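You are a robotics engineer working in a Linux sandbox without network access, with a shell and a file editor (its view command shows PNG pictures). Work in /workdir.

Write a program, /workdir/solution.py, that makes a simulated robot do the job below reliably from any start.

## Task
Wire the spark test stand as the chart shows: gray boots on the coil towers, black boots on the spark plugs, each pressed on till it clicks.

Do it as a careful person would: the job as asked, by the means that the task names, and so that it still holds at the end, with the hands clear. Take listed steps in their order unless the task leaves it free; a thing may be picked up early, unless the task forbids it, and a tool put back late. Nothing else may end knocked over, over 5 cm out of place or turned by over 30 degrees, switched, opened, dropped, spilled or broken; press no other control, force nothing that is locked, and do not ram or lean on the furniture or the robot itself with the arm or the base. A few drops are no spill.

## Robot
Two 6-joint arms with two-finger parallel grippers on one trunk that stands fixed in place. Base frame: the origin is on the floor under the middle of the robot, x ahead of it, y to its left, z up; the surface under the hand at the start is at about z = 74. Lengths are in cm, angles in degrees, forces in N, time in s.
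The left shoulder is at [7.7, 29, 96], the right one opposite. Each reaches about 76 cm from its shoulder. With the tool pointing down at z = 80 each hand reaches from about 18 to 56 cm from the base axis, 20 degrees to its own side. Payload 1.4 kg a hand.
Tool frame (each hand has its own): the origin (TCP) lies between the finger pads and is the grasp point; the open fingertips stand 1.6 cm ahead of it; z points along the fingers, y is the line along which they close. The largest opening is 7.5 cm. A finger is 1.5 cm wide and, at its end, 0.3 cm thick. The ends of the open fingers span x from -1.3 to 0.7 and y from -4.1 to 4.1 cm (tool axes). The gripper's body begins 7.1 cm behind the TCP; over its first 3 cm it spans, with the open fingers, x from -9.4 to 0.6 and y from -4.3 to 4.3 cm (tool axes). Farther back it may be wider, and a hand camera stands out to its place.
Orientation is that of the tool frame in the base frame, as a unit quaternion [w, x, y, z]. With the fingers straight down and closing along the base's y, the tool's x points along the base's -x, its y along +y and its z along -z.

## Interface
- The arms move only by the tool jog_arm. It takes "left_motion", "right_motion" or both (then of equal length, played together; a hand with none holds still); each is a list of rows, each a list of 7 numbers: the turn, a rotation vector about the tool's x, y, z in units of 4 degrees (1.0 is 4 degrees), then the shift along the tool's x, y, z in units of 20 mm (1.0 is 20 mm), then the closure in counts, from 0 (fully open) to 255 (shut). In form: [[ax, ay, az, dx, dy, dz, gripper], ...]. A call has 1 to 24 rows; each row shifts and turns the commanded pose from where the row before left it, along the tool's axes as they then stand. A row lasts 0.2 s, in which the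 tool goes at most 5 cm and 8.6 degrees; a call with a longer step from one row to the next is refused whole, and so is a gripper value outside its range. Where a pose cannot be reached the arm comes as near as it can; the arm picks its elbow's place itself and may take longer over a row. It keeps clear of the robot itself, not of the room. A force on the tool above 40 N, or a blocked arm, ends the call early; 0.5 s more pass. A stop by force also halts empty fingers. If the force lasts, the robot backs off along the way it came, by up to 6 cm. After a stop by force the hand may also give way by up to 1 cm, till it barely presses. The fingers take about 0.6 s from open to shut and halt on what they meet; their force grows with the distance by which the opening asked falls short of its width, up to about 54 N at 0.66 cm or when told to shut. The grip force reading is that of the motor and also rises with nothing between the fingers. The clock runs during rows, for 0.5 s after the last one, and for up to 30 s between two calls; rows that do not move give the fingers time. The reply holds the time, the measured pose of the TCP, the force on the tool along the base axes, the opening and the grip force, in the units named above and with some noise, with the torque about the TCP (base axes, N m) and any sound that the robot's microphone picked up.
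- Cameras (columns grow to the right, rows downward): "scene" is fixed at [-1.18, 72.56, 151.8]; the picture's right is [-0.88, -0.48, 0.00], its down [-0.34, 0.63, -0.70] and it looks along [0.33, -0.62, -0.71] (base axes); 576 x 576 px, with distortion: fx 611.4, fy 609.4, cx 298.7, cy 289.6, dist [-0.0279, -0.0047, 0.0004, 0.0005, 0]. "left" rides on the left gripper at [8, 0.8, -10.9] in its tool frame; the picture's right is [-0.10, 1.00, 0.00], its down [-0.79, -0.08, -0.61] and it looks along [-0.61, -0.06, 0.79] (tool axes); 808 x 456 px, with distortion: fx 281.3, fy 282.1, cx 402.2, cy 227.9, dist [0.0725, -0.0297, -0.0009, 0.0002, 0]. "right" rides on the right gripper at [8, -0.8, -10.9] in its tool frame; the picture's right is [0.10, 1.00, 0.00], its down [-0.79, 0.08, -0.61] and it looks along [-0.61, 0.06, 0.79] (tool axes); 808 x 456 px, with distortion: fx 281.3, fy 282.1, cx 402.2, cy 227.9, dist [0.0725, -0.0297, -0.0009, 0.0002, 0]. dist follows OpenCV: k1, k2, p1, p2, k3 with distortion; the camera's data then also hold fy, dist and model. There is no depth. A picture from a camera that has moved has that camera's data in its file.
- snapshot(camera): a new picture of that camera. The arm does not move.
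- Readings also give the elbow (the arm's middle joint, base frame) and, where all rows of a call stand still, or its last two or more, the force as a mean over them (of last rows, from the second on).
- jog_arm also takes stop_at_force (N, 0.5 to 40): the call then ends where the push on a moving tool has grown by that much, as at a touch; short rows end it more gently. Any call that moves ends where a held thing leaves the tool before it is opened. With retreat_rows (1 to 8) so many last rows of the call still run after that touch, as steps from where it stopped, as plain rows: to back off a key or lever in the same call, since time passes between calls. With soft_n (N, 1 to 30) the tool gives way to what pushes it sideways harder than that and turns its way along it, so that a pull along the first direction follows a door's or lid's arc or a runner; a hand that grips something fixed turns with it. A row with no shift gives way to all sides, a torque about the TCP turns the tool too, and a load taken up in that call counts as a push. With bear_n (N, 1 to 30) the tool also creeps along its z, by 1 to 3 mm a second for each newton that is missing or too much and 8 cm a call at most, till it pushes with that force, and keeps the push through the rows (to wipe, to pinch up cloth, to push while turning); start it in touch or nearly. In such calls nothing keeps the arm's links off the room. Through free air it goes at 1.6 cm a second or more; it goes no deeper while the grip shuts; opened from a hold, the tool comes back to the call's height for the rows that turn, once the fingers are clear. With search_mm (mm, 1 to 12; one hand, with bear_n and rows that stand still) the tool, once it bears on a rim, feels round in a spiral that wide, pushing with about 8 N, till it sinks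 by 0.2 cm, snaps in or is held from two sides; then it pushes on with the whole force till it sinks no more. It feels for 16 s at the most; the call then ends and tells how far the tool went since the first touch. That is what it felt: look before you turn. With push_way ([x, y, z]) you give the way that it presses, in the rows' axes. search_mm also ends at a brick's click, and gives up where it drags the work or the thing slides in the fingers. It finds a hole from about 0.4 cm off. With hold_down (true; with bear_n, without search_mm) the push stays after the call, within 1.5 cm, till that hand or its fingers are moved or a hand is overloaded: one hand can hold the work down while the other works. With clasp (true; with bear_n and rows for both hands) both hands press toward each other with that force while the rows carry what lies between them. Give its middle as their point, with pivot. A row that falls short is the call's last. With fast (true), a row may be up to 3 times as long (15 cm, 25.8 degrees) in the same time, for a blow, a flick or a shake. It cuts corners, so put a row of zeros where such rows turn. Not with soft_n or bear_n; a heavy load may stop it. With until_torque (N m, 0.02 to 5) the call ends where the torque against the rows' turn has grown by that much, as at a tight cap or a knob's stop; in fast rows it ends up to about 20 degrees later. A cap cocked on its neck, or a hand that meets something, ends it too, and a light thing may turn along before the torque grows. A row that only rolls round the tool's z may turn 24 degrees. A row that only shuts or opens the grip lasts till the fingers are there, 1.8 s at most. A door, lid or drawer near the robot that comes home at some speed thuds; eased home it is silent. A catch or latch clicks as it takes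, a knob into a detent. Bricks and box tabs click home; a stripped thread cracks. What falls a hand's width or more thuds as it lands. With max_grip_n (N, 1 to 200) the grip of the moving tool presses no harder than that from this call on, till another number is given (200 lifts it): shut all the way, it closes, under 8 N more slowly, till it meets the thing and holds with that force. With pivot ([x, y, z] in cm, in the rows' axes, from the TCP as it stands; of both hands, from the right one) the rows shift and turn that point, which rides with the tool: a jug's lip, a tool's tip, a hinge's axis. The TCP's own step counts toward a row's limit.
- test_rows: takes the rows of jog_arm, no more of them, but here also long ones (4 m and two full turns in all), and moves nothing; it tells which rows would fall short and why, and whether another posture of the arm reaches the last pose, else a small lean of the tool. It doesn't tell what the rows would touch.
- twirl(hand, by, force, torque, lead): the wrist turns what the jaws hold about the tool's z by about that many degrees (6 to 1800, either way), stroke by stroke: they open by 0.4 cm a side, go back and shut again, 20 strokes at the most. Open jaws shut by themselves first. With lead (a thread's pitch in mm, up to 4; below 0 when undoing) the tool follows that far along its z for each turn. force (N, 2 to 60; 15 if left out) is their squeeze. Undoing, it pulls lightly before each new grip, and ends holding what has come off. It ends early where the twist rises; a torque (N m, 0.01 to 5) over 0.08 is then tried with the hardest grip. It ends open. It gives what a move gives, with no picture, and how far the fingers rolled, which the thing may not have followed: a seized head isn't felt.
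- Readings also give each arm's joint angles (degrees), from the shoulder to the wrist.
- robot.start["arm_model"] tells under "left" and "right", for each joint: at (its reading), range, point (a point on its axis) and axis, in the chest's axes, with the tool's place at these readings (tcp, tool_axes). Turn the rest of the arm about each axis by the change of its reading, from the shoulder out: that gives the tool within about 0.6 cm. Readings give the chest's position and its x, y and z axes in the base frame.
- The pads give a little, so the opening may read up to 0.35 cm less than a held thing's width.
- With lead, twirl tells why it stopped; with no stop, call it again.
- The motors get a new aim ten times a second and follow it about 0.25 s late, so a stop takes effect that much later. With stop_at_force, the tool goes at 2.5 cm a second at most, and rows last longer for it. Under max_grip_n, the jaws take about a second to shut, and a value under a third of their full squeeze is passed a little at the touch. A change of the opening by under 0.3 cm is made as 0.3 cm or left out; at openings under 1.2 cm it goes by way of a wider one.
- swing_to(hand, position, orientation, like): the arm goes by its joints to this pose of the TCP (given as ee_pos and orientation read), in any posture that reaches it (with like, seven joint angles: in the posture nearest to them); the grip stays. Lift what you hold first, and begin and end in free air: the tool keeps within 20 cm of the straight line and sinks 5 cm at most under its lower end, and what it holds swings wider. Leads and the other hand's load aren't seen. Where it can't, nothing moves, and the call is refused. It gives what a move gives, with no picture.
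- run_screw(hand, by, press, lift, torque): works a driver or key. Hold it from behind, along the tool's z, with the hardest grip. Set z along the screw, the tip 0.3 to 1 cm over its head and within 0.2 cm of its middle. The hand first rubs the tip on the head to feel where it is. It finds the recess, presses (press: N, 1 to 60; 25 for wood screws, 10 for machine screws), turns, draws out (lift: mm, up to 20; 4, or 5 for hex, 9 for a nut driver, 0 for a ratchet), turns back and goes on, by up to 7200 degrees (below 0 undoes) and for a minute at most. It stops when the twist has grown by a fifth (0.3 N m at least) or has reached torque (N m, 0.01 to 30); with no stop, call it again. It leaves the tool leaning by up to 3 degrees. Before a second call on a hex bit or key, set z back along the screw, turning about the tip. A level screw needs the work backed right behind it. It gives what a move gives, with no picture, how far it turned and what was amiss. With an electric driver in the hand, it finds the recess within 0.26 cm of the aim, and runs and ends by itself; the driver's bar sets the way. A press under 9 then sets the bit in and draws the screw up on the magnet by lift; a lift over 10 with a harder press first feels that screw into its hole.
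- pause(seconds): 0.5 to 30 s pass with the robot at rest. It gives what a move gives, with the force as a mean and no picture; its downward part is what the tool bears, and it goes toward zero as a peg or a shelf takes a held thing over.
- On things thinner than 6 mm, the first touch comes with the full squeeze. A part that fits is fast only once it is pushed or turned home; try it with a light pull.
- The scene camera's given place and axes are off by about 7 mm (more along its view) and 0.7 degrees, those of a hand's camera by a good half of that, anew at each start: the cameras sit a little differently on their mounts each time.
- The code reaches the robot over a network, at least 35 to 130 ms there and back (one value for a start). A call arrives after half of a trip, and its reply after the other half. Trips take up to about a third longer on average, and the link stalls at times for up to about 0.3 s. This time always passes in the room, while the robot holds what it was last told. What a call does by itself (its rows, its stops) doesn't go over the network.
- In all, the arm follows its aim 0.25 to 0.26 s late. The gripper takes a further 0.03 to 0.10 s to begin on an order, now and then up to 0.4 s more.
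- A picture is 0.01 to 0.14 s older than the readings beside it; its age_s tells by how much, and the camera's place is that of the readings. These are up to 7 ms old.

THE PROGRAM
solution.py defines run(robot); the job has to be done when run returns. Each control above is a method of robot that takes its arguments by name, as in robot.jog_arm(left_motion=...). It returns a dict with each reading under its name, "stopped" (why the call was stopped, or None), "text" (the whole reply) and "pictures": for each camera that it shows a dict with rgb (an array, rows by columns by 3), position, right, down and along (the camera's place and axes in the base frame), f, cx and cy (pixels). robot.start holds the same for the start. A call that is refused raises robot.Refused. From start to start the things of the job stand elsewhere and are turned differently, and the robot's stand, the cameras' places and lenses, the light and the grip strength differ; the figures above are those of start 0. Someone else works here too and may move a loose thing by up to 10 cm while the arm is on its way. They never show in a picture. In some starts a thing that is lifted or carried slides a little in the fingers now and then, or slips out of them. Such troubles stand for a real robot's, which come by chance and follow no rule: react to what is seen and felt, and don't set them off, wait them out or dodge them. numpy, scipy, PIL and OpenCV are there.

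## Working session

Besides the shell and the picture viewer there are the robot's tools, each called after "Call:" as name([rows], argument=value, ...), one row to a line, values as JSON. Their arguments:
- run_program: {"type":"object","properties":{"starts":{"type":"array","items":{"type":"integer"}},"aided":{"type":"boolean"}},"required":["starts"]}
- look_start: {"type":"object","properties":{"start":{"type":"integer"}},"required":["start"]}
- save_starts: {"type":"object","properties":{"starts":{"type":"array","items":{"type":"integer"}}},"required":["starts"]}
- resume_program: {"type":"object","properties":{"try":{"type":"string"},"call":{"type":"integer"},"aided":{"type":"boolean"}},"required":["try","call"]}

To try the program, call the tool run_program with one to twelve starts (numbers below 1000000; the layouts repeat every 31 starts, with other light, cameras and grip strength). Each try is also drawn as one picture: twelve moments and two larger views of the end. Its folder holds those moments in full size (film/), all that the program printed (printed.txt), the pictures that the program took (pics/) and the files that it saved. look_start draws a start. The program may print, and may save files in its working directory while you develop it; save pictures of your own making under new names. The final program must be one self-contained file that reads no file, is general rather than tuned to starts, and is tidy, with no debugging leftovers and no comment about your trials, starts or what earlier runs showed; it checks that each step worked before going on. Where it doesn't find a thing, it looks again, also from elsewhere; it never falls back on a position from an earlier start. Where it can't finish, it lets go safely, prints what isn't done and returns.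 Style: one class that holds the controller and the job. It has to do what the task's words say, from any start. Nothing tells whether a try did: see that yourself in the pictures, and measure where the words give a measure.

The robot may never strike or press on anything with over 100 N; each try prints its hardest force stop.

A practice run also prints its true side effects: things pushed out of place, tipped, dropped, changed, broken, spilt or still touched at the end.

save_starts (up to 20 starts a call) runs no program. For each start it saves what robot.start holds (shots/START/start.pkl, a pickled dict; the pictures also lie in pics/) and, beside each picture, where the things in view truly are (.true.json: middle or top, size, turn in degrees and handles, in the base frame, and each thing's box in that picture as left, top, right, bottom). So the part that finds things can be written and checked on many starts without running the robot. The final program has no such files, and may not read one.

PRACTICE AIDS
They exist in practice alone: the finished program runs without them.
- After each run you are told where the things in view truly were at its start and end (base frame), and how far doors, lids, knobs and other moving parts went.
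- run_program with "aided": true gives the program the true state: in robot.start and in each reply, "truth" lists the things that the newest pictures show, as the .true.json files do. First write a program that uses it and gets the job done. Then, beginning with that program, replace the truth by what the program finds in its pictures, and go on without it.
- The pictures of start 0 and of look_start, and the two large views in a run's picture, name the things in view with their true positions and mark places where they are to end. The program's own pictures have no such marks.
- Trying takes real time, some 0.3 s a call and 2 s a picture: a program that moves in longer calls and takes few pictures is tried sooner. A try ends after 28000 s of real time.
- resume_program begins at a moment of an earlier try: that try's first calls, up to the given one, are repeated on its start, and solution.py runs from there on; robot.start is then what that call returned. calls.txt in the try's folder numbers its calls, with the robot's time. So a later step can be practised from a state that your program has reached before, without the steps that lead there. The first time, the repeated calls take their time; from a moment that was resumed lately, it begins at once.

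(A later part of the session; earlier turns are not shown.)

```bash
cd /workdir; wc -l src/*.py; diff -r src old/src_v39 && echo same; cat src/j_job.py
```

```text
    59 src/a_head.py
   259 src/b_vision.py
    84 src/c_arm.py
    65 src/d_hand.py
   109 src/e_stand.py
   264 src/f_boots.py
   122 src/f_cables.py
    61 src/g_calib.py
   183 src/h_space.py
   869 src/j_job.py
  2075 total
same


# --------------------------------------------------------------------- job

WIRING = {"A": "3", "B": "2", "C": "1", "D": "6", "E": "4", "F": "7", "G": "8", "H": "5"}

# Each lead with the posts that its boots go to in turn. The towers are filled from the middle out. At a tower the
# hand needs the plug above it and those next to that one bare, so some black boots wait on another plug, unclicked.
MOVES = "D:D5 C:C4 B:B3 A:A B:2 C:1 D:3 E:E4 F:F5 G:G6 H:H G:8 F:7 D:6 H:5 A:3"
HUNG = {"gray": 1.7, "black": 1.9}
PARKED = np.radians([-58, 5, 92, 80, 90, 0])
STAND_OFF = 1.3  # how far before a post a boot is brought to its height
ABOVE_ALL = 14.5
HANGING = 24.0  # held this high by one boot, a lead hangs clear of the table
TOUCH = 20.0  # the force at which a hand that comes down stops
AWKWARD, BLOCKED = 1.2, 5.0  # costs of a plan: from here on it is avoided, and from there on never tried
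SIDE_VIEWS = ((-4, 25, -90), (16, 25, -90), (14, 39, -90), (-4, 39, -90))  # x, y and heading, on the left
WIDER_VIEWS = ((-8, 6, 0), (-10, 22, -60), (-8, 48, -70), (10, 50, -70), (26, 34, -70))
BLACK_VIEWS = ((((0, 0), (3, -60)), (1,), 0.7),  # shifts and headings, heights to search at, least merit
               (((-7, -40), (6, 20), (-13, 0)), (1, 3.5, 6), 0.6), (((-3, -90), (-9, 20), (0, 0)), (1, 3.5, 6), 0.1))
DRAWS = ((-2.5, 0, 0), (-4, 0, 0), (-4, 3, 0), (-4, -3, 0), (-1, 4, 0), (-1, -4, 0), (-6, 0, 0))
TRIM_LIMIT = np.radians([1, 1, 1.2, 3.5, 3.5, 3.5])


class SparkStandWirer:
    """Wires the stand lead by lead. All poses are in the stand's frame; a step that fails raises RuntimeError."""

    def __init__(self, robot):
        self.robot, self.reply = robot, robot.start
        self.model, self.fixed, self.chart = stand_model(), stand_balls(), chart_balls(frame(origin=28 * X))
        self.errors, self.covariance, self.sightings = ERROR_MEAN.copy(), np.diag(ERROR_SPREAD ** 2), []
        self.aim = {hand: self.reading(hand) for hand in HANDS}
        self.nominal = {hand: inverse(self.aim[hand]) @ view_of(robot.start["pictures"][hand]).pose for hand in HANDS}
        self.mount = dict(self.nominal)
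        self.offset = {hand: np.zeros(6) for hand in HANDS}  # true joint angles less read ones, as last seen
        self.trim = {hand: np.zeros(6) for hand in HANDS}  # commanded joint angles less those reached
        self.counts = dict.fromkeys(HANDS, 0)
        self.adrift = set()  # hands whose commanded pose is known only roughly, since they were stopped
        self.hand = "left"
        self.held = None  # the boot in the fingers, in the tool's frame
        self.places, self.depths = {}, {}  # the post that each (lead, kind) is on; how deep on each post
        self.seated = set()  # the posts whose boot has clicked
        self.loose, self.cables = [], np.zeros((0, 4))  # boots and bits of cable on the table, as last seen
        self.lying, self.spurned = [], []  # the leads that were left on the table; where picks have failed
        self.waiting = {}  # for each lead on a tower, where its loose black boot was last seen
        self.trail = []  # the way that the held boot has come
        self.laid = None  # where a lead has just been laid down, on top of all others
        self.clicked = False

    # ---- arm control

    def reading(self, hand):
        axes = Rotation.from_quat(np.roll(self.reply[hand + "_orientation"], -1)).as_matrix()
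        return frame(axes, self.reply[hand + "_ee_pos"])

    def gap(self):
        return self.reply[self.hand + "_finger_gap"]

    def joints(self):
        return joints_for(self.hand, self.reading(self.hand))[0]

    def joints_at(self, pose):
        return joints_for(self.hand, stand_pose(self.errors) @ pose, self.offset[self.hand])[0]

    def pose_at(self, joints):
        return inverse(stand_pose(self.errors)) @ chain(self.hand, joints + self.offset[self.hand])[0]

    def tool(self):
        return self.pose_at(self.joints())

    def jog(self, rows, **options):
        """Play rows of turns and shifts; returns whether they ran through."""
        hand = self.hand
        for first in range(0, len(rows), 24):
            motion = [[*map(float, row), self.counts[hand]] for row in rows[first:first + 24]]
            self.reply = self.robot.jog_arm(**{hand + "_motion": motion}, **options)
            self.clicked |= "snap" in self.reply["text"]
            if self.reply["stopped"] or "out of reach" in self.reply["text"]:
                self.aim[hand], self.trim[hand] = self.reading(hand), np.zeros(6)
                self.adrift.add(hand)
                return False
        return True

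    def anchor(self):
        """Give the commanded pose outright, so that it is known exactly again."""
        hand, aim = self.hand, self.aim[self.hand]
        with suppress(self.robot.Refused):
            self.reply = self.robot.swing_to(
                hand=hand, position=aim[:3, 3].tolist(), like=self.reply[hand + "_joint angles"],
                orientation=np.roll(Rotation.from_matrix(aim[:3, :3]).as_quat(), 1).tolist())
            self.adrift.remove(hand)

    def drive(self, stops, stride=1.5, **options):
        """Command the arm through these joint angles."""
        hand, rows = self.hand, []
        for joints in joint_path(hand, [joints_for(hand, self.aim[hand])[0], *np.clip(stops, *LIMITS.T)], stride):
            pose = chain(hand, joints)[0]
            rows.append(step_of(inverse(self.aim[hand]) @ pose) / np.repeat([np.radians(4), 2], 3))
            self.aim[hand] = pose
        return self.jog(rows + [np.zeros(6)], **options)

    def reach(self, goal, tolerance=0.15, tries=3, **options):
        """Bring the tool to a pose nearby, making up for the joints' sag and friction."""
        target, trim = self.joints_at(goal), self.trim
        for _ in range(tries):
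            if not self.drive([target + trim[self.hand]], **options):
                return False
            miss = step_of(inverse(goal) @ self.tool())
            if np.linalg.norm(miss[3:]) < tolerance and np.linalg.norm(miss[:3]) < 0.03:
                break
            trim[self.hand] = np.clip(trim[self.hand] + 0.8 * (target - self.joints()), -TRIM_LIMIT, TRIM_LIMIT)
        return np.linalg.norm(miss[3:]) < 0.6

    def raised(self, pose, height):
        """Joint angles for a pose lifted by so much; if the reach needs it, drawn toward the shoulder or tipped ahead."""
        hand, based = self.hand, stand_pose(self.errors) @ frame(origin=height * Z) @ pose
        inward = unit((BASE * [1, HANDS[hand], 1] - based[:3, 3]) * [1, 1, 0])
        pull, tilt = np.array(list(itertools.product(range(-11, 25), range(0, 1 if self.held else 25, 8)))).T * (height > 0)
        axes = Rotation.from_rotvec(np.outer(np.radians(tilt), np.cross(Z, inward))).as_matrix() @ based[:3, :3]
        joints, room = joints_for(hand, frame(axes, based[:3, 3] + np.outer(pull, inward)), self.offset[hand])
        best = (np.minimum(room, 0.12) - 0.002 * abs(pull) - 0.0004 * tilt).argmax()
        return np.clip(joints[best], *(LIMITS + [0.05, -0.05]).T)

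    def travel(self, goal, floor=ABOVE_ALL):
        """Go to a pose by the lowest clear way that keeps the tool above a floor."""
        hand = self.hand
        self.offset[hand] = joint_errors(self.errors, hand).copy()
        ends, balls, routes = (self.tool(), goal), self.obstacles(), []
        for rise in (0, 3, 6, 10, 15):
            stops = [self.raised(end, max(floor - end[2, 3], 0) + rise) for end in ends]
            poses = np.array([self.pose_at(joints) for joints in joint_path(hand, stops, 2.5)])
            low = np.maximum(floor - 1 - poses[:, 2, 3], 0)
            routes.append(((self.strain(hand, poses, self.gap(), balls, 1.5) + low).max() + 0.03 * rise, stops))
        self.follow([*min(routes, key=lambda route: route[0])[1], self.joints_at(goal)])
        if hand in self.adrift and not self.held:
            self.anchor()

    def follow(self, stops):
        """Go through these joint angles in free air."""
        hand = self.hand
        self.trail += [self.joints(), *stops]
        self.trim[hand] *= 0.3
        path = joint_path(hand, [joints_for(hand, self.aim[hand])[0], *(stops + self.trim[hand])], 2.5 if self.held else 4.5)
        if not self.drive([off_body(hand, joints, self.gap()) for joints in path], 4.8):
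            raise RuntimeError("the arm was stopped on its way")

    def use(self, hand):
        """Work with this hand; the other one is parked first."""
        if hand != self.hand:
            self.park()
            self.hand = hand

    def park(self):
        self.travel(self.pose_at(PARKED))

    def open_to(self, gap):
        counts = round(255 * (1 - gap / 7.5))
        if counts != self.counts[self.hand]:
            self.counts[self.hand] = counts
            self.jog([np.zeros(6)])

    # ---- seeing

    def picture(self):
        return view_of(self.robot.snapshot(camera=self.hand)["pictures"][self.hand])

    def look(self, view=None, gap=None, place=True):
        """A picture from the hand, placed on the stand; this also refines what is known of the arm's errors."""
        hand, view, mount = self.hand, view or self.picture(), self.mount[self.hand]
        joints = joints_for(hand, view.pose @ inverse(self.nominal[hand]))[0]
        view.pose = mount
        view.hidden = grown(hand_mask(view, gap or self.gap()), 1)
        in_hand = covered(view, [boot_hull(self.held)] if self.held else [])
        view.pose = expected = self.pose_at(joints) @ mount
        if not place:
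            return view
        boots = covered(view, [boot_hull(boot) for boot in self.mounted()])
        jacobian = camera_pose(self.errors, hand, joints, mount)[1]
        information = register(view, self.model, grown(view.hidden | view.red | in_hand | boots, 3), expected,
                               jacobian @ self.covariance @ jacobian.T + UNMODELLED,
                               widely=sum(seen.hand == hand for seen in self.sightings) < 6)
        if information is not None:
            self.sightings = [seen for seen in self.sightings[-70:]
                              if seen.hand != hand or np.abs(seen.joints - joints).max() > 0.08]
            self.sightings.append(SimpleNamespace(
                hand=hand, joints=joints, mount=mount, pose=view.pose,
                weight=information @ np.linalg.inv(4 * np.eye(6) + UNMODELLED @ information)))
            self.errors, self.covariance = calibrate(self.errors, self.sightings)
            self.offset[hand] = joints_for(hand, stand_pose(self.errors) @ view.pose @ inverse(mount))[0] - joints
        return view

    def find_the_stand(self):
        """Find the stand roughly, from the hand that sees it best."""
        for attempt in range(4):
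            found = []
            for self.hand in HANDS:
                if attempt:
                    self.drive([np.radians([30 - 12 * attempt, 12, 85, 95 - 12 * attempt, 90, 20 * attempt - 30])], 4.5)
                view = self.picture() if attempt else view_of(self.robot.start["pictures"][self.hand])
                pose, view.pose = view.pose, self.nominal[self.hand]
                blocked, view.pose = grown(hand_mask(view, self.gap()), 6) | view.red, pose
                found.append((*find_stand(view, self.model, blocked), self.hand))
            found.sort(key=lambda result: -result[1])
            stand, match, _ = found[0]
            if match > 0.65:
                self.errors[12:] = *stand[:3, 3], turn_of(stand[:3, :3])[2]
                self.covariance[12:, 12:] = np.diag([1, 1, 0.01, 0.003])
                return [hand for *_, hand in found]
        raise RuntimeError("the stand wasn't found")

    def calibrate_hands(self):
        """Find each camera on its hand and each hand on the stand."""
        hands = self.find_the_stand()
        for self.hand in hands:
            first, gap = self.picture(), self.gap()
            self.travel(self.viewpoint([2, 21 * HANDS[self.hand], 0], -20 * HANDS[self.hand], 30), 22)
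            self.open_to(OPENING["gray"])
            shots = [(first, gap), (self.picture(), self.gap())]
            self.mount[self.hand] = find_mount([(copy(view), gap) for view, gap in shots], self.nominal[self.hand])[0]
            for view, gap in shots:
                self.look(view, gap)
            self.park()

    def viewpoint(self, target, heading, distance):
        """A tool pose from which the hand's camera has a target well in view, looking about along a heading."""
        swing, pitch, lean, extra = np.array(list(itertools.product(
            range(-60, 61, 15), range(-10, 41, 10), (0, 15, -15), (-4, 0, 4)))).T
        axes = attitude(heading + swing, pitch, lean)
        eye = self.mount[self.hand][:3, 3] + (distance + extra)[:, None] * unit([-0.33, 0, 1])
        poses = frame(axes, target - (axes @ eye[:, :, None])[..., 0])
        dislike = (swing / 60) ** 2 + ((pitch - 5) / 50) ** 2 + (lean / 40) ** 2 + (extra / 10) ** 2
        return poses[(self.strain(self.hand, poses, 3.5, self.obstacles(), 2.5) * 3 + dislike).argmin()]

    def survey(self, spots, heights=(1.0,), earlier=()):
        """Look at each (place, heading, distance) and note the loose boots at these heights; returns all the views."""
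        views = list(earlier)
        for place, heading, distance in spots:
            self.travel(self.viewpoint(place, heading, distance))
            view = self.look(place=abs(place[1]) < 35)
            hulls = [boot_hull(boot)[:None if boot.pose[2, 3] > max(heights) else 10] for boot in self.mounted()]
            view.hidden |= grown(covered(view, hulls), 4)  # of boots that others may lie on, only the cable's end
            view.boots = [boot for height in heights for boot in loose_boots(view, distance + 14, height)]
            views.append(view)
        self.loose = distinct([triangulated(boot, views) for boot in distinct([b for view in views for b in view.boots])])
        self.cables = np.zeros((0, 4))
        return views

    def mounted(self, but=None):
        return [boot_on(post, depth) for post, depth in self.depths.items() if post != but]

    # ---- planning

    def obstacles(self, but=None):
        """Balls for the chart, the stand and the boots on it, less one post and its boot."""
        balls = self.fixed
        if but:
            balls = balls[(np.linalg.norm(balls[:, 1:3] - tip_of(but)[1:], axis=1) > 0.01)]
        return np.vstack([balls, self.chart] + [boot_balls(boot) for boot in self.mounted(but)])

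    def strain(self, hand, poses, gap, balls, margin=0.6):
        """How near each tool pose comes to the arm's limits or to a collision: 0 is well clear, 2 or more touches."""
        shape, poses = poses.shape[:-2], poses.reshape(-1, 4, 4)
< truncated lines 276-588 >
....trail = [self.joints()]

    def check_held(self, post):
        """Look, and see how the boot lies in the fingers now, and that it can go on a post like that."""
        view = self.look()
        view.pose = self.mount[self.hand]
        seen = self.gap() > 0.7 and fit_held(view, self.held, self.gap())
        if not seen:
            raise RuntimeError("the boot has slipped")
        self.held = seen
        if self.unfit(post) > BLOCKED:
            raise RuntimeError("the boot has turned in the fingers")

    def unfit(self, post):
        """How much worse the present grip suits a post than the best one would."""
        grips = np.concatenate([self.grip_now()[None], grip_choices(self.held.kind, either_way=False)[0]])
        strain = self.post_strain(self.hand, post, grips).min(axis=0)
        return strain[0] - strain.min()

    def leaning(self, post):
        """The held boot's pose at a post's tip, with the lean that suits the hand best."""
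        return boot_on(post, 0).pose @ ROLLS[self.post_strain(self.hand, post, self.grip_now()[None]).argmin()]

    def grip_now(self):
        return inverse(levelled(self.held) @ frame(about(0, np.pi)))

    def mouth(self, post):
        """Where the held boot's mouth is from a post's tip."""
        return apply(self.tool(), along(self.held, length_of(self.held.kind))) - tip_of(post)

    def slide(self, post, rolled, depth, most):
        """Push or pull the held boot along a post to a depth, with a force that grows while it sticks."""
        hand, force, at = self.hand, 1.0, self.mouth(post)[0]
        way = np.sign(depth - at)
        self.clicked = False
        while way * (depth - at) > 0 and force < (most if at > 0.45 or way < 0 else 9) and not (self.clicked and way > 0):
            goal = frame(origin=(at + 0.35 * way) * X) @ rolled @ self.grip_now()
            target = self.joints_at(goal)
            point = apply(stand_pose(self.errors), tip_of(post))
            push = yielding(hand, target, point, way * force * stand_pose(self.errors)[:3, 0])
            if not self.drive([target + self.trim[hand] + push]):
                break
            gained = way * (self.mouth(post)[0] - at)
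            at += way * gained
            force = max(force + (np.clip(0.2 * force, 1.6, 3.5) if gained < 0.2 else min(4 * (0.4 - gained), 0.8)), 0)
            level = frame(origin=(way * gained - 0.35 * way) * X) @ goal
            self.trim[hand] = np.clip(self.trim[hand] + 0.4 * (self.joints_at(level) - self.joints()),
                                      -TRIM_LIMIT, TRIM_LIMIT)
        self.drive([self.joints()])
        return self.mouth(post)[0]

    def way_in(self, post):
        """Tool poses that bring a hanging lead down before a tower, slewed so that it misses the robot's platform."""
        side, room, y = side_of(post), self.errors[12] - PLATFORM[1, 0], tip_of(post)[1]
        if room < 17.5:  # the lead's bend has to swing in under the platform
            slew, y, low = 1.3, y + 8 * side, TOWER_Z + 0.3
            stops = [(slew, -6, y, HANGING), (slew, -6, y, low), (0, -5, y, low)]
        else:
            slew, y = np.arccos(min((room - 6.5) / 16.5, 1)), y + 4 * side
            stops = [(slew, -6, y, HANGING), (slew, -6, y, 9)]
        return [boot_pose(place, -side * angle) @ self.grip_now()
                for angle, *place in [(max(slew, 1.0), -6, 26 * side, HANGING), *stops]]

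    def lay_down(self, side, roll=0.0):
        """Lay the held lead on a free spot; rolled far enough, it comes to lie on its other side."""
        spots = np.array(list(itertools.product(range(-7, 18, 2), side * np.arange(22, 39, 4), -side * np.radians([90, 70, 110, 45]))))
        poses, grip = boot_pose(np.c_[spots[:, :2], np.full(len(spots), 3 if roll else 1.6)], spots[:, 2]), self.grip_now()
        outline = np.array([(x, y * side, 0, 1) for x in range(-16, 6, 2) for y in (-2, 1.5, 5)])
        low = poses @ frame(about(0, roll)) @ grip
        high = frame(origin=(HANGING - 3 - grip[2, 3] / 2) * Z + (11 if roll else 2) * side * poses[:, :3, 1]) @ low
        retaken = poses @ frame(attitude(0, 15), [2, 0, 1])
        strain = sum(self.strain(self.hand, ends, 3.2, self.obstacles(), 1.0) for ends in (low, high, retaken))
        best = (strain + self.crowding(outline @ np.swapaxes(poses, 1, 2), self.lying)
                + 0.01 * np.hypot(spots[:, 0] + 3, abs(spots[:, 1]) - 26)).argmin()
        self.travel(high[best], HANGING - 2)
        self.follow([self.joints_at(pose) for pose in (frame(origin=-7 * Z) @ high[best], low[best])])
        self.laid = self.tool()[:3, 3]
        self.release()

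    def release(self):
        """Open the fingers and draw the hand back."""
        self.held = None
        self.open_to(3.2)
        if self.tool()[2, 3] < ABOVE_ALL - 1:
            self.reach(self.tool() @ frame(origin=-2.5 * Z), 1)
            self.reach(frame(origin=3 * Z) @ self.tool(), 1)

    def line_up(self, post, rolled, shift):
        """Bring the held boot's mouth just before a post's tip, so much above it; returns whether it is there."""
        self.reach(frame(origin=-STAND_OFF * X) @ rolled @ self.grip_now(), 0.3, 2)
        for _ in range(3):
            if not self.reply["stopped"]:
                self.reach(frame(origin=-0.6 * X) @ rolled @ self.grip_now(), 0.1, 4)
            if self.reply["stopped"]:
                raise RuntimeError("the hand met something before the post")
            self.check_held(post)
            miss = np.linalg.norm(self.mouth(post)[1:] - [0, shift])
            if miss < 0.17:
                break
        return miss < 0.35

    def put(self, post, home):
        """Carry the held boot to a post and press it on: till it clicks, or only so far that it hangs there.

        One that sticks twice short of the click is left hanging, to be gripped anew.
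        """
        kind, rolled = self.held.kind, self.leaning(post)
        before = frame(origin=-STAND_OFF * X) @ rolled @ self.grip_now()
        if kind == "black":
            self.travel(lifted(before, rolled, 3))
        else:
            self.travel(before, 0)
        self.check_held(post)
        for shift in (0, 0.2, -0.2, 0.4, -0.4):
            rolled = self.leaning(post)
            shifted = frame(origin=shift * Z) @ rolled
            if not self.line_up(post, shifted, shift):
                self.trim[self.hand] *= 0
                continue
            reached = self.slide(post, shifted, 3.2 if home else HUNG[kind], 48 if home else 17)
            if self.clicked:
                self.seated.add(post)
            if self.clicked or (0.8 < reached < SEATED[kind] + 0.3 and (shift or not home)):
                self.depths[post] = SEATED[kind] if self.clicked else reached
                break
            self.slide(post, shifted, -0.5, 25)
        else:
            raise RuntimeError("the boot wouldn't go on")
        self.held = None
        self.open_to(OPENING[kind])
        self.reach(lifted(self.tool(), rolled, 5), 1)

    # ---- the job

    def fetch(self, post):
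        """Bring a loose lead before a tower. One that lies awkwardly, tangled or upside down is first laid down anew."""
        side = side_of(post)
        for patience in (5, 4, 3, 2, 1, 0):
            lead = self.find_lead(post)
            upside_down = patience > 1 and "gray" in lead.boots and wing_of(lead) != side
            caught = patience > 1 and any(beneath(lead, other) > 0.4 for other in self.lying)
            crossed = patience > 2 and is_crossed(lead) and not (upside_down or caught)
            if crossed and self.uncross(lead):
                continue
            if not (upside_down or caught or crossed) and self.bother(lead, post) < AWKWARD + 2 * (patience < 2):
                self.pick_up(lead.boots["gray"], post)
                if patience > 1 and self.unfit(post) > AWKWARD + 0.3:
                    self.lay_down(side)
                    continue
                first, *rest = self.way_in(post)
                self.travel(first, HANGING)
                return self.follow([self.joints_at(pose) for pose in rest])
            pinch = self.plan_pinch(lead)
            if self.bother(lead, None) + 3 * caught > pinch.cost + (AWKWARD if upside_down else 0.4):
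                self.tow(lead, pinch, caught)
            else:
                self.pick_up(lead.boots["gray"], None, -0.35 * side * upside_down)
                self.lay_down(side, 1.3 * side * upside_down)
        raise RuntimeError("no lead could be laid ready")

    def lay_ready(self, lead, post):
        """Find the black boot of a lead that is on its tower. If it lies awkwardly, it is drawn aside."""
        def trouble(draw):
            flat = SimpleNamespace(kind="black", pose=boot_pose(along(boot, 2.1) * [1, 1, 0] + draw.shift + 0.88 * Z, heading_of(boot)))
            others = np.vstack([other.points for other in self.lying] + [99 * X])
            return (self.plan(flat, None, post).cost + 0.06 * np.linalg.norm(draw.shift) + 0.5 * draw.cost
                    + 2 * shortfall(apart(along(flat, np.arange(-3.0, 6)), others).min(), 2.5))

        for patience in (2, 1, 0):
            boot = self.find_black(lead)
            self.loose = [other for other in self.loose if other is not boot]
            unsteady = 1.5 * (is_propped(boot) and boot.pose[2, 3] < TOWER_Z + 1)
            cost = self.plan(boot, None, post).cost + unsteady
            if cost < AWKWARD or not patience:
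                break
            draws = [draw for draw in (self.plan_draw(boot, shift) for shift in DRAWS) if draw.cost < AWKWARD]
            draw = min(draws, key=trouble, default=None)
            if not draw or trouble(draw) > cost - 0.2:
                break
            self.draw(boot, draw)
        if cost > BLOCKED + unsteady:
            raise RuntimeError("the hand can't get at the black boot")
        self.waiting[lead] = boot
        return boot

    def move(self, lead, post):
        """Bring one of a lead's boots to a post."""
        kind, source, home = kind_of(post), self.places.get((lead, kind_of(post))), post in (lead, WIRING[lead])
        if post in self.depths and post != source:
            raise RuntimeError("another boot is still on that post")
        if source:
            self.pull_off(source, post)
        elif kind == "black" and (lead, "gray") in self.places:
            self.pick_up(self.lay_ready(lead, post), post)
            del self.waiting[lead]
        elif kind == "gray" and (lead, "black") not in self.places:
            self.fetch(post)
        else:
            raise RuntimeError("the gray boot isn't on its tower")
        try:
            self.put(post, home)
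        except RuntimeError:
            if source and self.gap() > 0.7:
                self.put(source, False)
                self.places[lead, kind] = source
            raise
        self.places[lead, kind] = post
        self.see_on(post)
        if home and post not in self.seated:
            raise RuntimeError("the boot didn't click")

    def take_off(self, lead):
        """Lay a lead that is on the stand by one boot only back on the table."""
        posts = [post for (name, _), post in self.places.items() if name == lead]
        if len(posts) == 1:
            self.pull_off(posts[0], None)
            self.waiting.pop(lead, None)
            self.follow([self.joints_at(pose) for pose in self.way_in(posts[0])[::-1]])
            self.lay_down(side_of(lead))

    def let_go(self):
        """Put what the hand holds back where it came from, and lift the hand clear."""
        if self.held and self.gap() > 0.12:
            origin = self.pose_at(self.trail[0])
            self.spurned.append(origin[:3, 3])
            for joints in [*self.trail[:0:-1], self.joints_at(frame(origin=Z) @ origin)]:
                with suppress(RuntimeError):
                    self.follow([joints])
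        self.release()

    def attempt(self, tries, step, *arguments):
        """Try a step so many times at most; returns whether it worked."""
        for _ in range(tries):
            try:
                step(*arguments)
                return True
            except (RuntimeError, self.robot.Refused) as trouble:
                print(f"{' '.join((step.__name__, *arguments))}: {trouble}")
                with suppress(self.robot.Refused):
                    self.let_go()
        return False

    def wire(self, lead, posts):
        """Take a lead's boots to these posts in turn. A fresh lead that gives trouble is begun again."""
        steps = [(self.move, lead, post) for post in posts] + [(self.lay_ready, lead, WIRING[lead])] * (posts[-1] in TOWERS)
        done = 0
        for _ in range(3):
            while done < len(steps) and self.attempt(2, *steps[done]):
                done += 1
            if done == len(steps):
                return
            if done == 1 and posts[0] in TOWERS:
                self.attempt(2, self.take_off, lead)
                done = int((lead, "gray") in self.places)

    def inspect(self):
        """Look along the stand, and note how deep each boot sits or that it is gone."""
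        sights = {post: [] for post in self.depths}
        for y in (-12, -6, 0, 6, 12):
            self.use(hand_at(self.errors[13] + y))
            self.travel(self.viewpoint([1, y, 6], 0, 21), 17)
            view = self.look()
            for post in sights:
                if abs(tip_of(post)[1] - y) < 9:
                    expected = boot_on(post, self.depths[post])
                    boot = fit_boot(view, expected)
                    depth = along(boot, length_of(boot.kind))[0] - tip_of(post)[0]
                    sights[post].append((boot.merit, depth, view.share > 0 and post_is_bare(view, expected)))
        for post, seen in sights.items():
            merit, depth, _ = max(seen)
            if merit > 0.7:
                self.depths[post] = depth
            elif all(bare for *_, bare in seen):
                self.forget(post)

    def undone(self):
        """Each lead and post where the boot isn't home."""
        return [(lead, post) for lead, plug in WIRING.items() for post in (lead, plug)
                if self.places.get((lead, kind_of(post))) != post or post not in self.seated
                or self.depths[post] < SEATED[kind_of(post)] - 0.4]

    def run(self):
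        if self.attempt(2, self.calibrate_hands):
            for lead, posts in (entry.split(":") for entry in MOVES.split()):
                self.wire(lead, posts)
            self.attempt(2, self.inspect)
            for lead, post in self.undone():
                self.attempt(2, self.move, lead, post)
            self.attempt(3, self.park)
        missing = ", ".join(f"the {kind_of(post)} boot of lead {lead} on {post}" for lead, post in self.undone())
        print(f"Not done: {missing}." if missing else "All leads are wired.")


def run(robot):
    SparkStandWirer(robot).run()
```

```bash
cd /workdir; sed -n 268,592p src/j_job.py
```

```text
        heights = hand_corners(poses, hand, gap)[..., 2]
        return 2 * (shortfall(room, 0.14) + shortfall(body - 0.1, margin)
                    + shortfall(ball_clearance(poses, gap, balls), margin)
                    + shortfall(heights.min(axis=1), margin / 2) + shortfall(heights[:, :8].min(axis=1), 3)).reshape(shape)

    def post_strain(self, hand, post, grips):
        """For each lean and grip: the strain of putting a boot on a post, or taking it off.

        The camera has to stay above the loops of the leads.
        """
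        kind, balls = kind_of(post), self.obstacles(post)
        width = 2 * PROFILE[kind][-1, 1] - 0.1
        on, home, off = (boot_on(post, depth).pose @ ROLLS[:, None] @ grips
                         for depth in (SEATED[kind] + 0.2, SEATED[kind] + 0.5, -0.7))
        above, camera = lifted(on, ROLLS[:, None], 5), on[..., 2, :] @ np.r_[CAMERA_BOX.mean(axis=0), 1]
        return 0.8 * LEANS[:, None] ** 2 + 5 * np.minimum(shortfall(camera - 6, 5), 0.7) + np.maximum.reduce([
            self.strain(hand, on, OPENING[kind], balls), self.strain(hand, home, width, balls),
            self.strain(hand, off, width, balls), self.strain(hand, above, width, balls[:0]) / 2])

    def finger_room(self, poses, boot):
        """For each sidestep and tool pose: the room that the fingers have to shut on a loose boot and nothing else."""
        gap, poses = OPENING[boot.kind], poses.reshape(-1, 4, 4)
        clutter = np.vstack([self.cables[apart(self.cables, along(boot, [-0.5]))[:, 0] > 1.3]]
                            + [boot_balls(other) for other in self.loose
                               if np.linalg.norm(along(other, 0.5) - along(boot, 0.5)) > 1.1])
        return np.array([np.minimum(ball_clearance(poses @ frame(origin=step * Y), gap, clutter, True), 0.6 - abs(step))
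                         for step in SIDESTEPS])

    def table_strain(self, hand, boot, grips, lean):
        """For each lean and grip: the strain of taking a loose boot."""
        sunk = max(PROFILE[boot.kind][-1, 1] - along(boot, STATION[boot.kind])[2], 0)
        rolled, gap = frame(origin=sunk * Z) @ levelled(boot) @ ROLLS[:, None], OPENING[boot.kind]
        poses, balls = rolled @ grips, self.obstacles()
        return (self.strain(hand, poses, gap, balls) + self.strain(hand, lifted(poses, rolled, 4.5), gap, balls) / 2
                + np.minimum(0.6 * shortfall(self.finger_room(poses, boot).max(axis=0), 0.4), 1.5).reshape(poses.shape[:2])
                + (1.5 + 10 * abs(lean)) * (LEANS[:, None] - lean) ** 2)

    def plan(self, boot, source, post, lean=0.0, same_hand=False):
        """The hand, lean and grip that suit taking a boot and, if one is given, putting it on a post.

        A gray boot is left to the hand that works on its side. The cost leaves out what the post alone would cost.
        """
        (grips, dislike), plans, least = grip_choices(boot.kind, either_way=not (source or post)), [], np.inf
        for hand in [self.hand] if same_hand or boot.kind == "gray" else HANDS:
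            ahead = dislike + (self.post_strain(hand, post, grips).min(axis=0) if post else 0)
            cost = self.post_strain(hand, source, grips) if source else self.table_strain(hand, boot, grips, lean)
            cost, least = cost + ahead + 0.15 * (hand != self.hand), min(least, ahead.min())
            roll, grip = np.unravel_index(cost.argmin(), cost.shape)
            plans.append(SimpleNamespace(cost=cost.min(), hand=hand, roll=ROLLS[roll], grip=grips[grip]))
        best = min(plans, key=lambda plan: plan.cost)
        best.cost -= least
        return best

    def plan_pinch(self, lead):
        """Where the present hand best takes a lead by its cable."""
        (poses, nodes, dislike), gap, balls = pinch_choices(lead), OPENING["cable"], self.obstacles()
        poses = off_table(poses, gap, 0.3)
        clutter = np.vstack([np.c_[other.points, GIRTH] for other in [lead] + self.lying])
        cost = (dislike + self.strain(self.hand, poses, gap, balls, 1.2) + self.failures_at(lead.points[nodes])
                + self.strain(self.hand, frame(origin=4 * Z) @ poses, gap, balls, 1.2) / 2
                + np.minimum(0.5 * shortfall(ball_clearance(poses, gap, clutter), 0.6), 3))
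        best = cost.argmin()
        return SimpleNamespace(cost=cost[best], pose=poses[best], cable=lead.points[nodes[best] - 2:nodes[best] + 3])

    def plan_draw(self, boot, shift):
        """Where a hand best pinches the cable behind a loose boot, to shift it by so much."""
        cable, gap, balls, plans = along(boot, np.linspace(-1.4, -3.0, 5)), OPENING["cable"], self.obstacles(), []
        swing, pitch, lean = np.array(list(itertools.product((0, 18, -18), range(-16, 21, 3), (0, 8, -8)))).T
        poses = off_table(frame(attitude(np.degrees(heading_of(boot)) + swing, pitch, lean), cable[2]), gap, 0.3)
        moved = frame(origin=shift + 1.5 * Z) @ poses
        for hand in HANDS:
            cost = (self.strain(hand, poses, gap, balls) + self.strain(hand, moved, gap, balls) / 2
                    + (swing / 30) ** 2 + (pitch / 60) ** 2 + (lean / 30) ** 2 + 0.3 * (hand != self.hand))
            plans.append(SimpleNamespace(cost=cost.min(), hand=hand, pose=poses[cost.argmin()], cable=cable, shift=shift))
        return min(plans, key=lambda plan: plan.cost)

    def crowding(self, outlines, leads):
        """For each set of points on the table: how near it comes to these leads, to fixed things or to the table's edge."""
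        balls = self.obstacles()
        taken = KDTree(np.vstack([balls[balls[:, 2] < 5, :2]] + [lead.points[:, :2] for lead in leads]))
        return (6 * shortfall(taken.query(outlines[..., :2])[0], 3).mean(axis=-1)
                + 6 * shortfall(outlines[..., 0].min(axis=-1) + 14, 4))

    def failures_at(self, points):
        return np.sum([np.linalg.norm(points - spot, axis=-1) < 2 for spot in self.spurned], axis=0)

    def bother(self, lead, post):
        """How hard it is to take a lead by its gray boot and, if one is given, put that on a post."""
        gray = lead.boots.get("gray")
        if not gray:
            return BLOCKED
        return self.plan(gray, None, post).cost + self.failures_at(along(gray, 2.0)) + 4 * max(0.8 - gray.merit, 0)

    # ---- finding boots

    def find_lead(self, post):
        """The loose lead that is best taken next to a tower: on top of the others, and most in the way."""
        def dislike(lead):
            return (min(self.bother(lead, post), 2) / 2 + 3 * sum(beneath(lead, other) for other in leads)
                    + 0.06 * apart(lead.points, tip_of(post)[None] - 7 * X).min() + self.failures_at(lead.points).max() / 2
                    + 0.5 * is_crossed(lead) + 1.5 * (len(lead.boots) < 2) + 3 * ("gray" not in lead.boots))

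        side, laid, self.laid = side_of(post), self.laid, None
        fixed_ends = np.array([along(boot, -1.0) for boot in self.mounted()] + [99 * X])
        self.use(hand_at(side))
        for spots in (SIDE_VIEWS, WIDER_VIEWS):
            views = self.survey([([x, y * side, 0], heading * side, 28) for x, y, heading in spots])
            for bend in [along(boot, -16.0) * [1, 1, 0] for boot in self.loose if boot.merit > 0.8]:
                if abs(bend[1]) > 40 and sum(not flagged(view.hidden, project(view, bend)) for view in views) < 2:
                    views = self.survey([(bend, -80 * side, 28)], earlier=views)
            chart, match = find_chart(views)
            if match > 0.75:
                self.chart = chart_balls(chart)
            leads = traced_leads(views, [boot for boot in self.loose if boot.merit > 0.55])
            choices = [lead for lead in leads if np.linalg.norm(lead.points[:, None] - fixed_ends, axis=2).min() > 1.5]
            if choices:
                self.cables = np.vstack([np.c_[lead.points, GIRTH][5:-5] for lead in leads])
                if laid is not None:
                    min(leads, key=lambda lead: apart(lead.points, laid[None]).min()).on_top = True
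                best = min(choices, key=dislike)
                self.lying = [lead for lead in leads if lead is not best]
                return best
        raise RuntimeError("no loose lead was found")

    def find_black(self, lead):
        """The loose black boot whose cable runs toward that of a lead's gray boot."""
        tip, side, balls = tip_of(lead), side_of(lead), self.obstacles()
        self.use(hand_at(side))
        junction, bend = np.array([-5.5, tip[1] + 7 * side, 1]), np.array([-15, tip[1] + 2.5 * side, 1])
        foreign = ([other.boots["black"] for other in self.lying if "black" in other.boots]
                   + [boot for other, boot in self.waiting.items() if other != lead])

        def merit(boot):
            return boot.merit - 0.25 * (not boot.confirmed)

        def misfit(boot):
            known = any(np.linalg.norm((along(boot, 0.0) - along(other, 0.0))[:2]) < 1.5 for other in foreign)
            room = np.linalg.norm(along(boot, np.arange(2.0, 5.1))[:, None] - balls[:, :3], axis=2) - balls[:, 3]
            return (np.linalg.norm((along(boot, np.array([-10, 0])) - [bend, junction])[:, :2], axis=1) @ [1, 0.5]
                    + 12 * known + 10 * (0.8 - merit(boot)) + 4 * max(0.5 - room.min(), 0))

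        for looks, heights, least in BLACK_VIEWS:
            self.survey([(junction + [1.5, shift * side, np.mean(heights) - 1], heading * side, 23)
                         for shift, heading in looks], heights)
            self.loose = [boot for boot in self.loose if merit(boot) > min(least, 0.45)]
            boots = [boot for boot in self.loose if boot.kind == "black" and merit(boot) > least and misfit(boot) < 14]
            if boots:
                return min(boots, key=misfit)
        raise RuntimeError("the black boot wasn't found")

    def see_on(self, post):
        """The boot that hangs or sits on a post, as it shows from here."""
        view, expected = self.look(), boot_on(post, self.depths[post], (4, 5, 0.35, 0.3, 0.2))
        boot = fit_boot(view, expected)
        mouth = along(boot, length_of(boot.kind)) - tip_of(post)
        if boot.merit > 0.4 and np.hypot(mouth[1], mouth[2] / 2) < 0.7:
            self.depths[post] = mouth[0]
            return boot
        if not view.share:
            raise RuntimeError("the stand can't be made out")
        if post not in self.seated and (boot.merit > 0.8 or post_is_bare(view, expected)):
            self.forget(post)
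            raise RuntimeError(f"the boot has come off {post}")
        return expected

    def forget(self, post):
        self.places = {boot: place for boot, place in self.places.items() if place != post}
        self.seated.discard(post)
        del self.depths[post]

    # ---- handling boots

    def approach(self, boot, source, post, lean=0.0):
        """Open the hand above a boot, on the table or on a source post, so that it can go on to another post."""
        plan = self.plan(boot, source, post, lean)
        if plan.cost > BLOCKED:
            raise RuntimeError("the hand can't get at the boot")
        self.use(plan.hand)
        self.open_to(OPENING[boot.kind])
        rolled = levelled(boot) @ plan.roll
        self.travel(lifted(rolled @ plan.grip, rolled, 5))
        return plan

    def squeeze(self, least, most):
        """Shut the fingers; returns whether they press on something of such a width."""
        self.open_to(0)
        return least < self.gap() < most and self.reply[self.hand + "_gripper_force"] > 15

    def grip(self, boot, widths=(0.8, 2.3)):
        before = carried(inverse(self.tool()), boot)
        if along(before, STATION[boot.kind])[2] > 1.6:
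            raise RuntimeError("the fingers didn't get down beside the boot")
        if not self.squeeze(*widths):
            raise RuntimeError("the fingers didn't shut on the boot alone")
        self.held, self.trail = gripped(before), [self.joints()]

    def pick_up(self, boot, post, lean=0.0):
        """Take a boot from the table, finding it anew on the way down."""
        self.spurned.append(along(boot, 2.0))
        plan = self.approach(boot, None, post, lean)
        propped = is_propped(boot)
        for height in (2.2, 0, None):
            view = self.look()
            seen = fit_boot(view, loosened(boot, 3, 0.2) if propped else on_table(view, boot, 0.3))
            if height and not (shows(seen) and shade_fits(view, seen, 0.1)):
                seen = look_alike(view, boot)
            if seen and shows(seen):
                self.loose = [carried(frame(origin=along(seen, 1.5) - along(boot, 1.5)), other) for other in self.loose]
                boot = seen
            elif not behind_cable(view, boot):
                raise RuntimeError("the boot isn't where it was seen")
            if height:
                self.cables = cable_balls(view, boot)
                plan = self.plan(boot, None, post, lean, same_hand=True)
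                if plan.cost > BLOCKED:
                    raise RuntimeError("the hand can't get at the boot")
            if height is not None:
                rolled = levelled(boot) @ plan.roll
                room = self.finger_room(rolled @ plan.grip, boot)[:, 0]
                goal = rolled @ plan.grip @ frame(origin=SIDESTEPS[(room - 0.3 * abs(SIDESTEPS)).argmax()] * Y)
                self.reach(off_table(lifted(goal, rolled, height), self.gap(), 0.15), stop_at_force=TOUCH)
        self.grip(boot, SQUEEZED[boot.kind])
        self.follow([self.joints_at(lifted(self.tool(), rolled, 4))])
        if self.gap() < 0.8:
            raise RuntimeError("the boot has slipped")
        self.spurned.pop()

    def pinch(self, boot, plan):
        """Take a boot's lead by its cable and lift that a little."""
        if plan.cost > BLOCKED:
            raise RuntimeError("the hand can't get at the lead")
        self.spurned.append(plan.cable[2])
        self.open_to(OPENING["cable"])
        self.travel(frame(origin=4 * Z) @ plan.pose)
        view, shifts = self.look(), np.outer(np.arange(-1.5, 1.51, 0.1), unit(plan.pose[:3, 1] * [1, 1, 0]))
        misfit = np.nan_to_num(off_cable(view, plan.cable + shifts[:, None]), nan=0.5) @ [0.1, 0.25, 0.3, 0.25, 0.1]
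        best = (misfit + 0.1 * (shifts ** 2).sum(axis=1)).argmin()
        if misfit[best] > 0.4:
            raise RuntimeError("the cable isn't where it was seen")
        goal = frame(origin=shifts[best]) @ plan.pose
        self.reach(frame(origin=0.8 * Z) @ goal, 0.2)
        sunk = frame(origin=(-1.2 if plan.cable[2, 2] < 0.5 else -0.5) * Z) @ goal
        self.drive([self.joints_at(sunk) + self.trim[self.hand]], stop_at_force=TOUCH)
        self.drive([self.joints()])
        if not self.squeeze(0.12, 1.3):
            raise RuntimeError("the fingers missed the cable")
        self.held, self.trail = carried(inverse(self.tool()), boot), [self.joints()]
        self.follow([self.joints_at(frame(origin=2.5 * Z) @ self.tool())])
        self.spurned.pop()

    def tow(self, lead, plan, lift):
        """Take a lead by its bend to where its gray boot is easier to take: along the table, or lifted clear of all."""
        self.pinch(next(iter(lead.boots.values())), plan)
        tool, lie = self.tool(), levelled(lead.boots["gray"]) if "gray" in lead.boots else lie_of(lead)
        options = np.array(list(itertools.product(range(-22, 15, 2), range(-20, 21, 2), np.radians([0, 15, -15, 30, -30]))))
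        options = options[np.hypot(options[:, 0], options[:, 1]) > 5]
        shifts = options * [1, 1, 0]
        moves = np.array([frame(about(2, part * options[:, 2]), tool[:3, 3] + part * shifts) @ frame(origin=-tool[:3, 3])
                          for part in (0.3, 0.65, 1)])
        if lift:  # the lead hangs on edge, and is let down sideways so that it lies flat again
            aside = tool[:3, 1] * np.sign((lead.points.mean(axis=0) - tool[:3, 3]) @ tool[:3, 1])
            moves = np.array([moves[-1] @ frame(origin=4 * aside + 6 * Z), moves[-1]])
        outlines = lead.points[::4] @ np.swapaxes(moves[..., :3, :3], -1, -2) + moves[..., None, :3, 3]
        balls, retaken = self.obstacles(), moves[-1] @ lie @ frame(attitude(0, 15), [2.3, 0, 1])
        cost = (self.strain(self.hand, moves[-2:] @ tool, 0.6, balls, 1.5).sum(axis=0)
                + np.minimum(self.strain(self.hand, retaken, 3.2, balls, 2.5), 4)
                + self.crowding(outlines, []).mean(axis=0) + (1 + 2 * lift) * self.crowding(outlines[-1], self.lying)
                + 2 * shortfall(41 - abs(retaken[:, 1, 3]), 8) + (1 + unit(shifts) @ lie[:3, 0]) * (not lift)
                + 0.02 * np.linalg.norm(shifts, axis=1) + 0.2 * abs(options[:, 2]))
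        way = moves[:, cost.argmin()] @ tool
        if lift:
            self.travel(way[0], HANGING)
        self.follow([self.joints_at(pose) for pose in (*way, frame(origin=-1.5 * Z) @ way[-1])])
        self.laid = self.tool()[:3, 3]
        self.release()

    def draw(self, boot, plan):
        """Shift a loose boot a little, by the cable just behind it."""
        self.use(plan.hand)
        self.pinch(boot, plan)
        self.drive([self.joints_at(frame(origin=plan.shift - Z) @ self.tool())])
        self.release()

    def uncross(self, lead):
        """Lift a lead's black boot over the gray one to its own side; returns whether there was room for that."""
        black, aside = lead.boots["black"], wing_of(lead) * seen_from_gray(lead)[-4, 1]
        shift = frame(origin=(4.5 - aside) * wing_of(lead) * levelled(lead.boots["gray"])[:3, 1])
        plan = self.plan(black, None, None)
        end = frame(origin=Z) @ shift @ levelled(black) @ plan.roll @ plan.grip
        if plan.cost + self.strain(plan.hand, end, 3.2, self.obstacles()) + self.failures_at(along(black, 2.0)) > 2:
            return False
        self.pick_up(black, None)
        self.follow([self.joints_at(frame(origin=height * Z) @ shift @ self.tool()) for height in (0, -3)])
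        self.release()
        return True

    def pull_off(self, source, post):
        """Take the boot off a post."""
        if source in TOWERS:
            self.use(hand_at(side_of(source)))
        plan = self.approach(boot_on(source, self.depths[source]), source, post)
        self.reach(levelled(self.see_on(source)) @ plan.roll @ plan.grip)
        self.grip(self.see_on(source))
        if self.slide(source, boot_on(source, 0).pose @ plan.roll, -0.7, 38) > 0:
            self.held = None
            raise RuntimeError("the boot wouldn't come off")
        self.forget(source)
        self.trail = [self.joints()]

    def check_held(self, post):
        """Look, and see how the boot lies in the fingers now, and that it can go on a post like that."""
        view = self.look()
        view.pose = self.mount[self.hand]
        seen = self.gap() > 0.7 and fit_held(view, self.held, self.gap())
        if not seen:
            raise RuntimeError("the boot has slipped")
        self.held = seen
        if self.unfit(post) > BLOCKED:
            raise RuntimeError("the boot has turned in the fingers")

    def unfit(self, post):
        """How much worse the present grip suits a post than the best one would."""
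        grips = np.concatenate([self.grip_now()[None], grip_choices(self.held.kind, either_way=False)[0]])
        strain = self.post_strain(self.hand, post, grips).min(axis=0)
        return strain[0] - strain.min()
```

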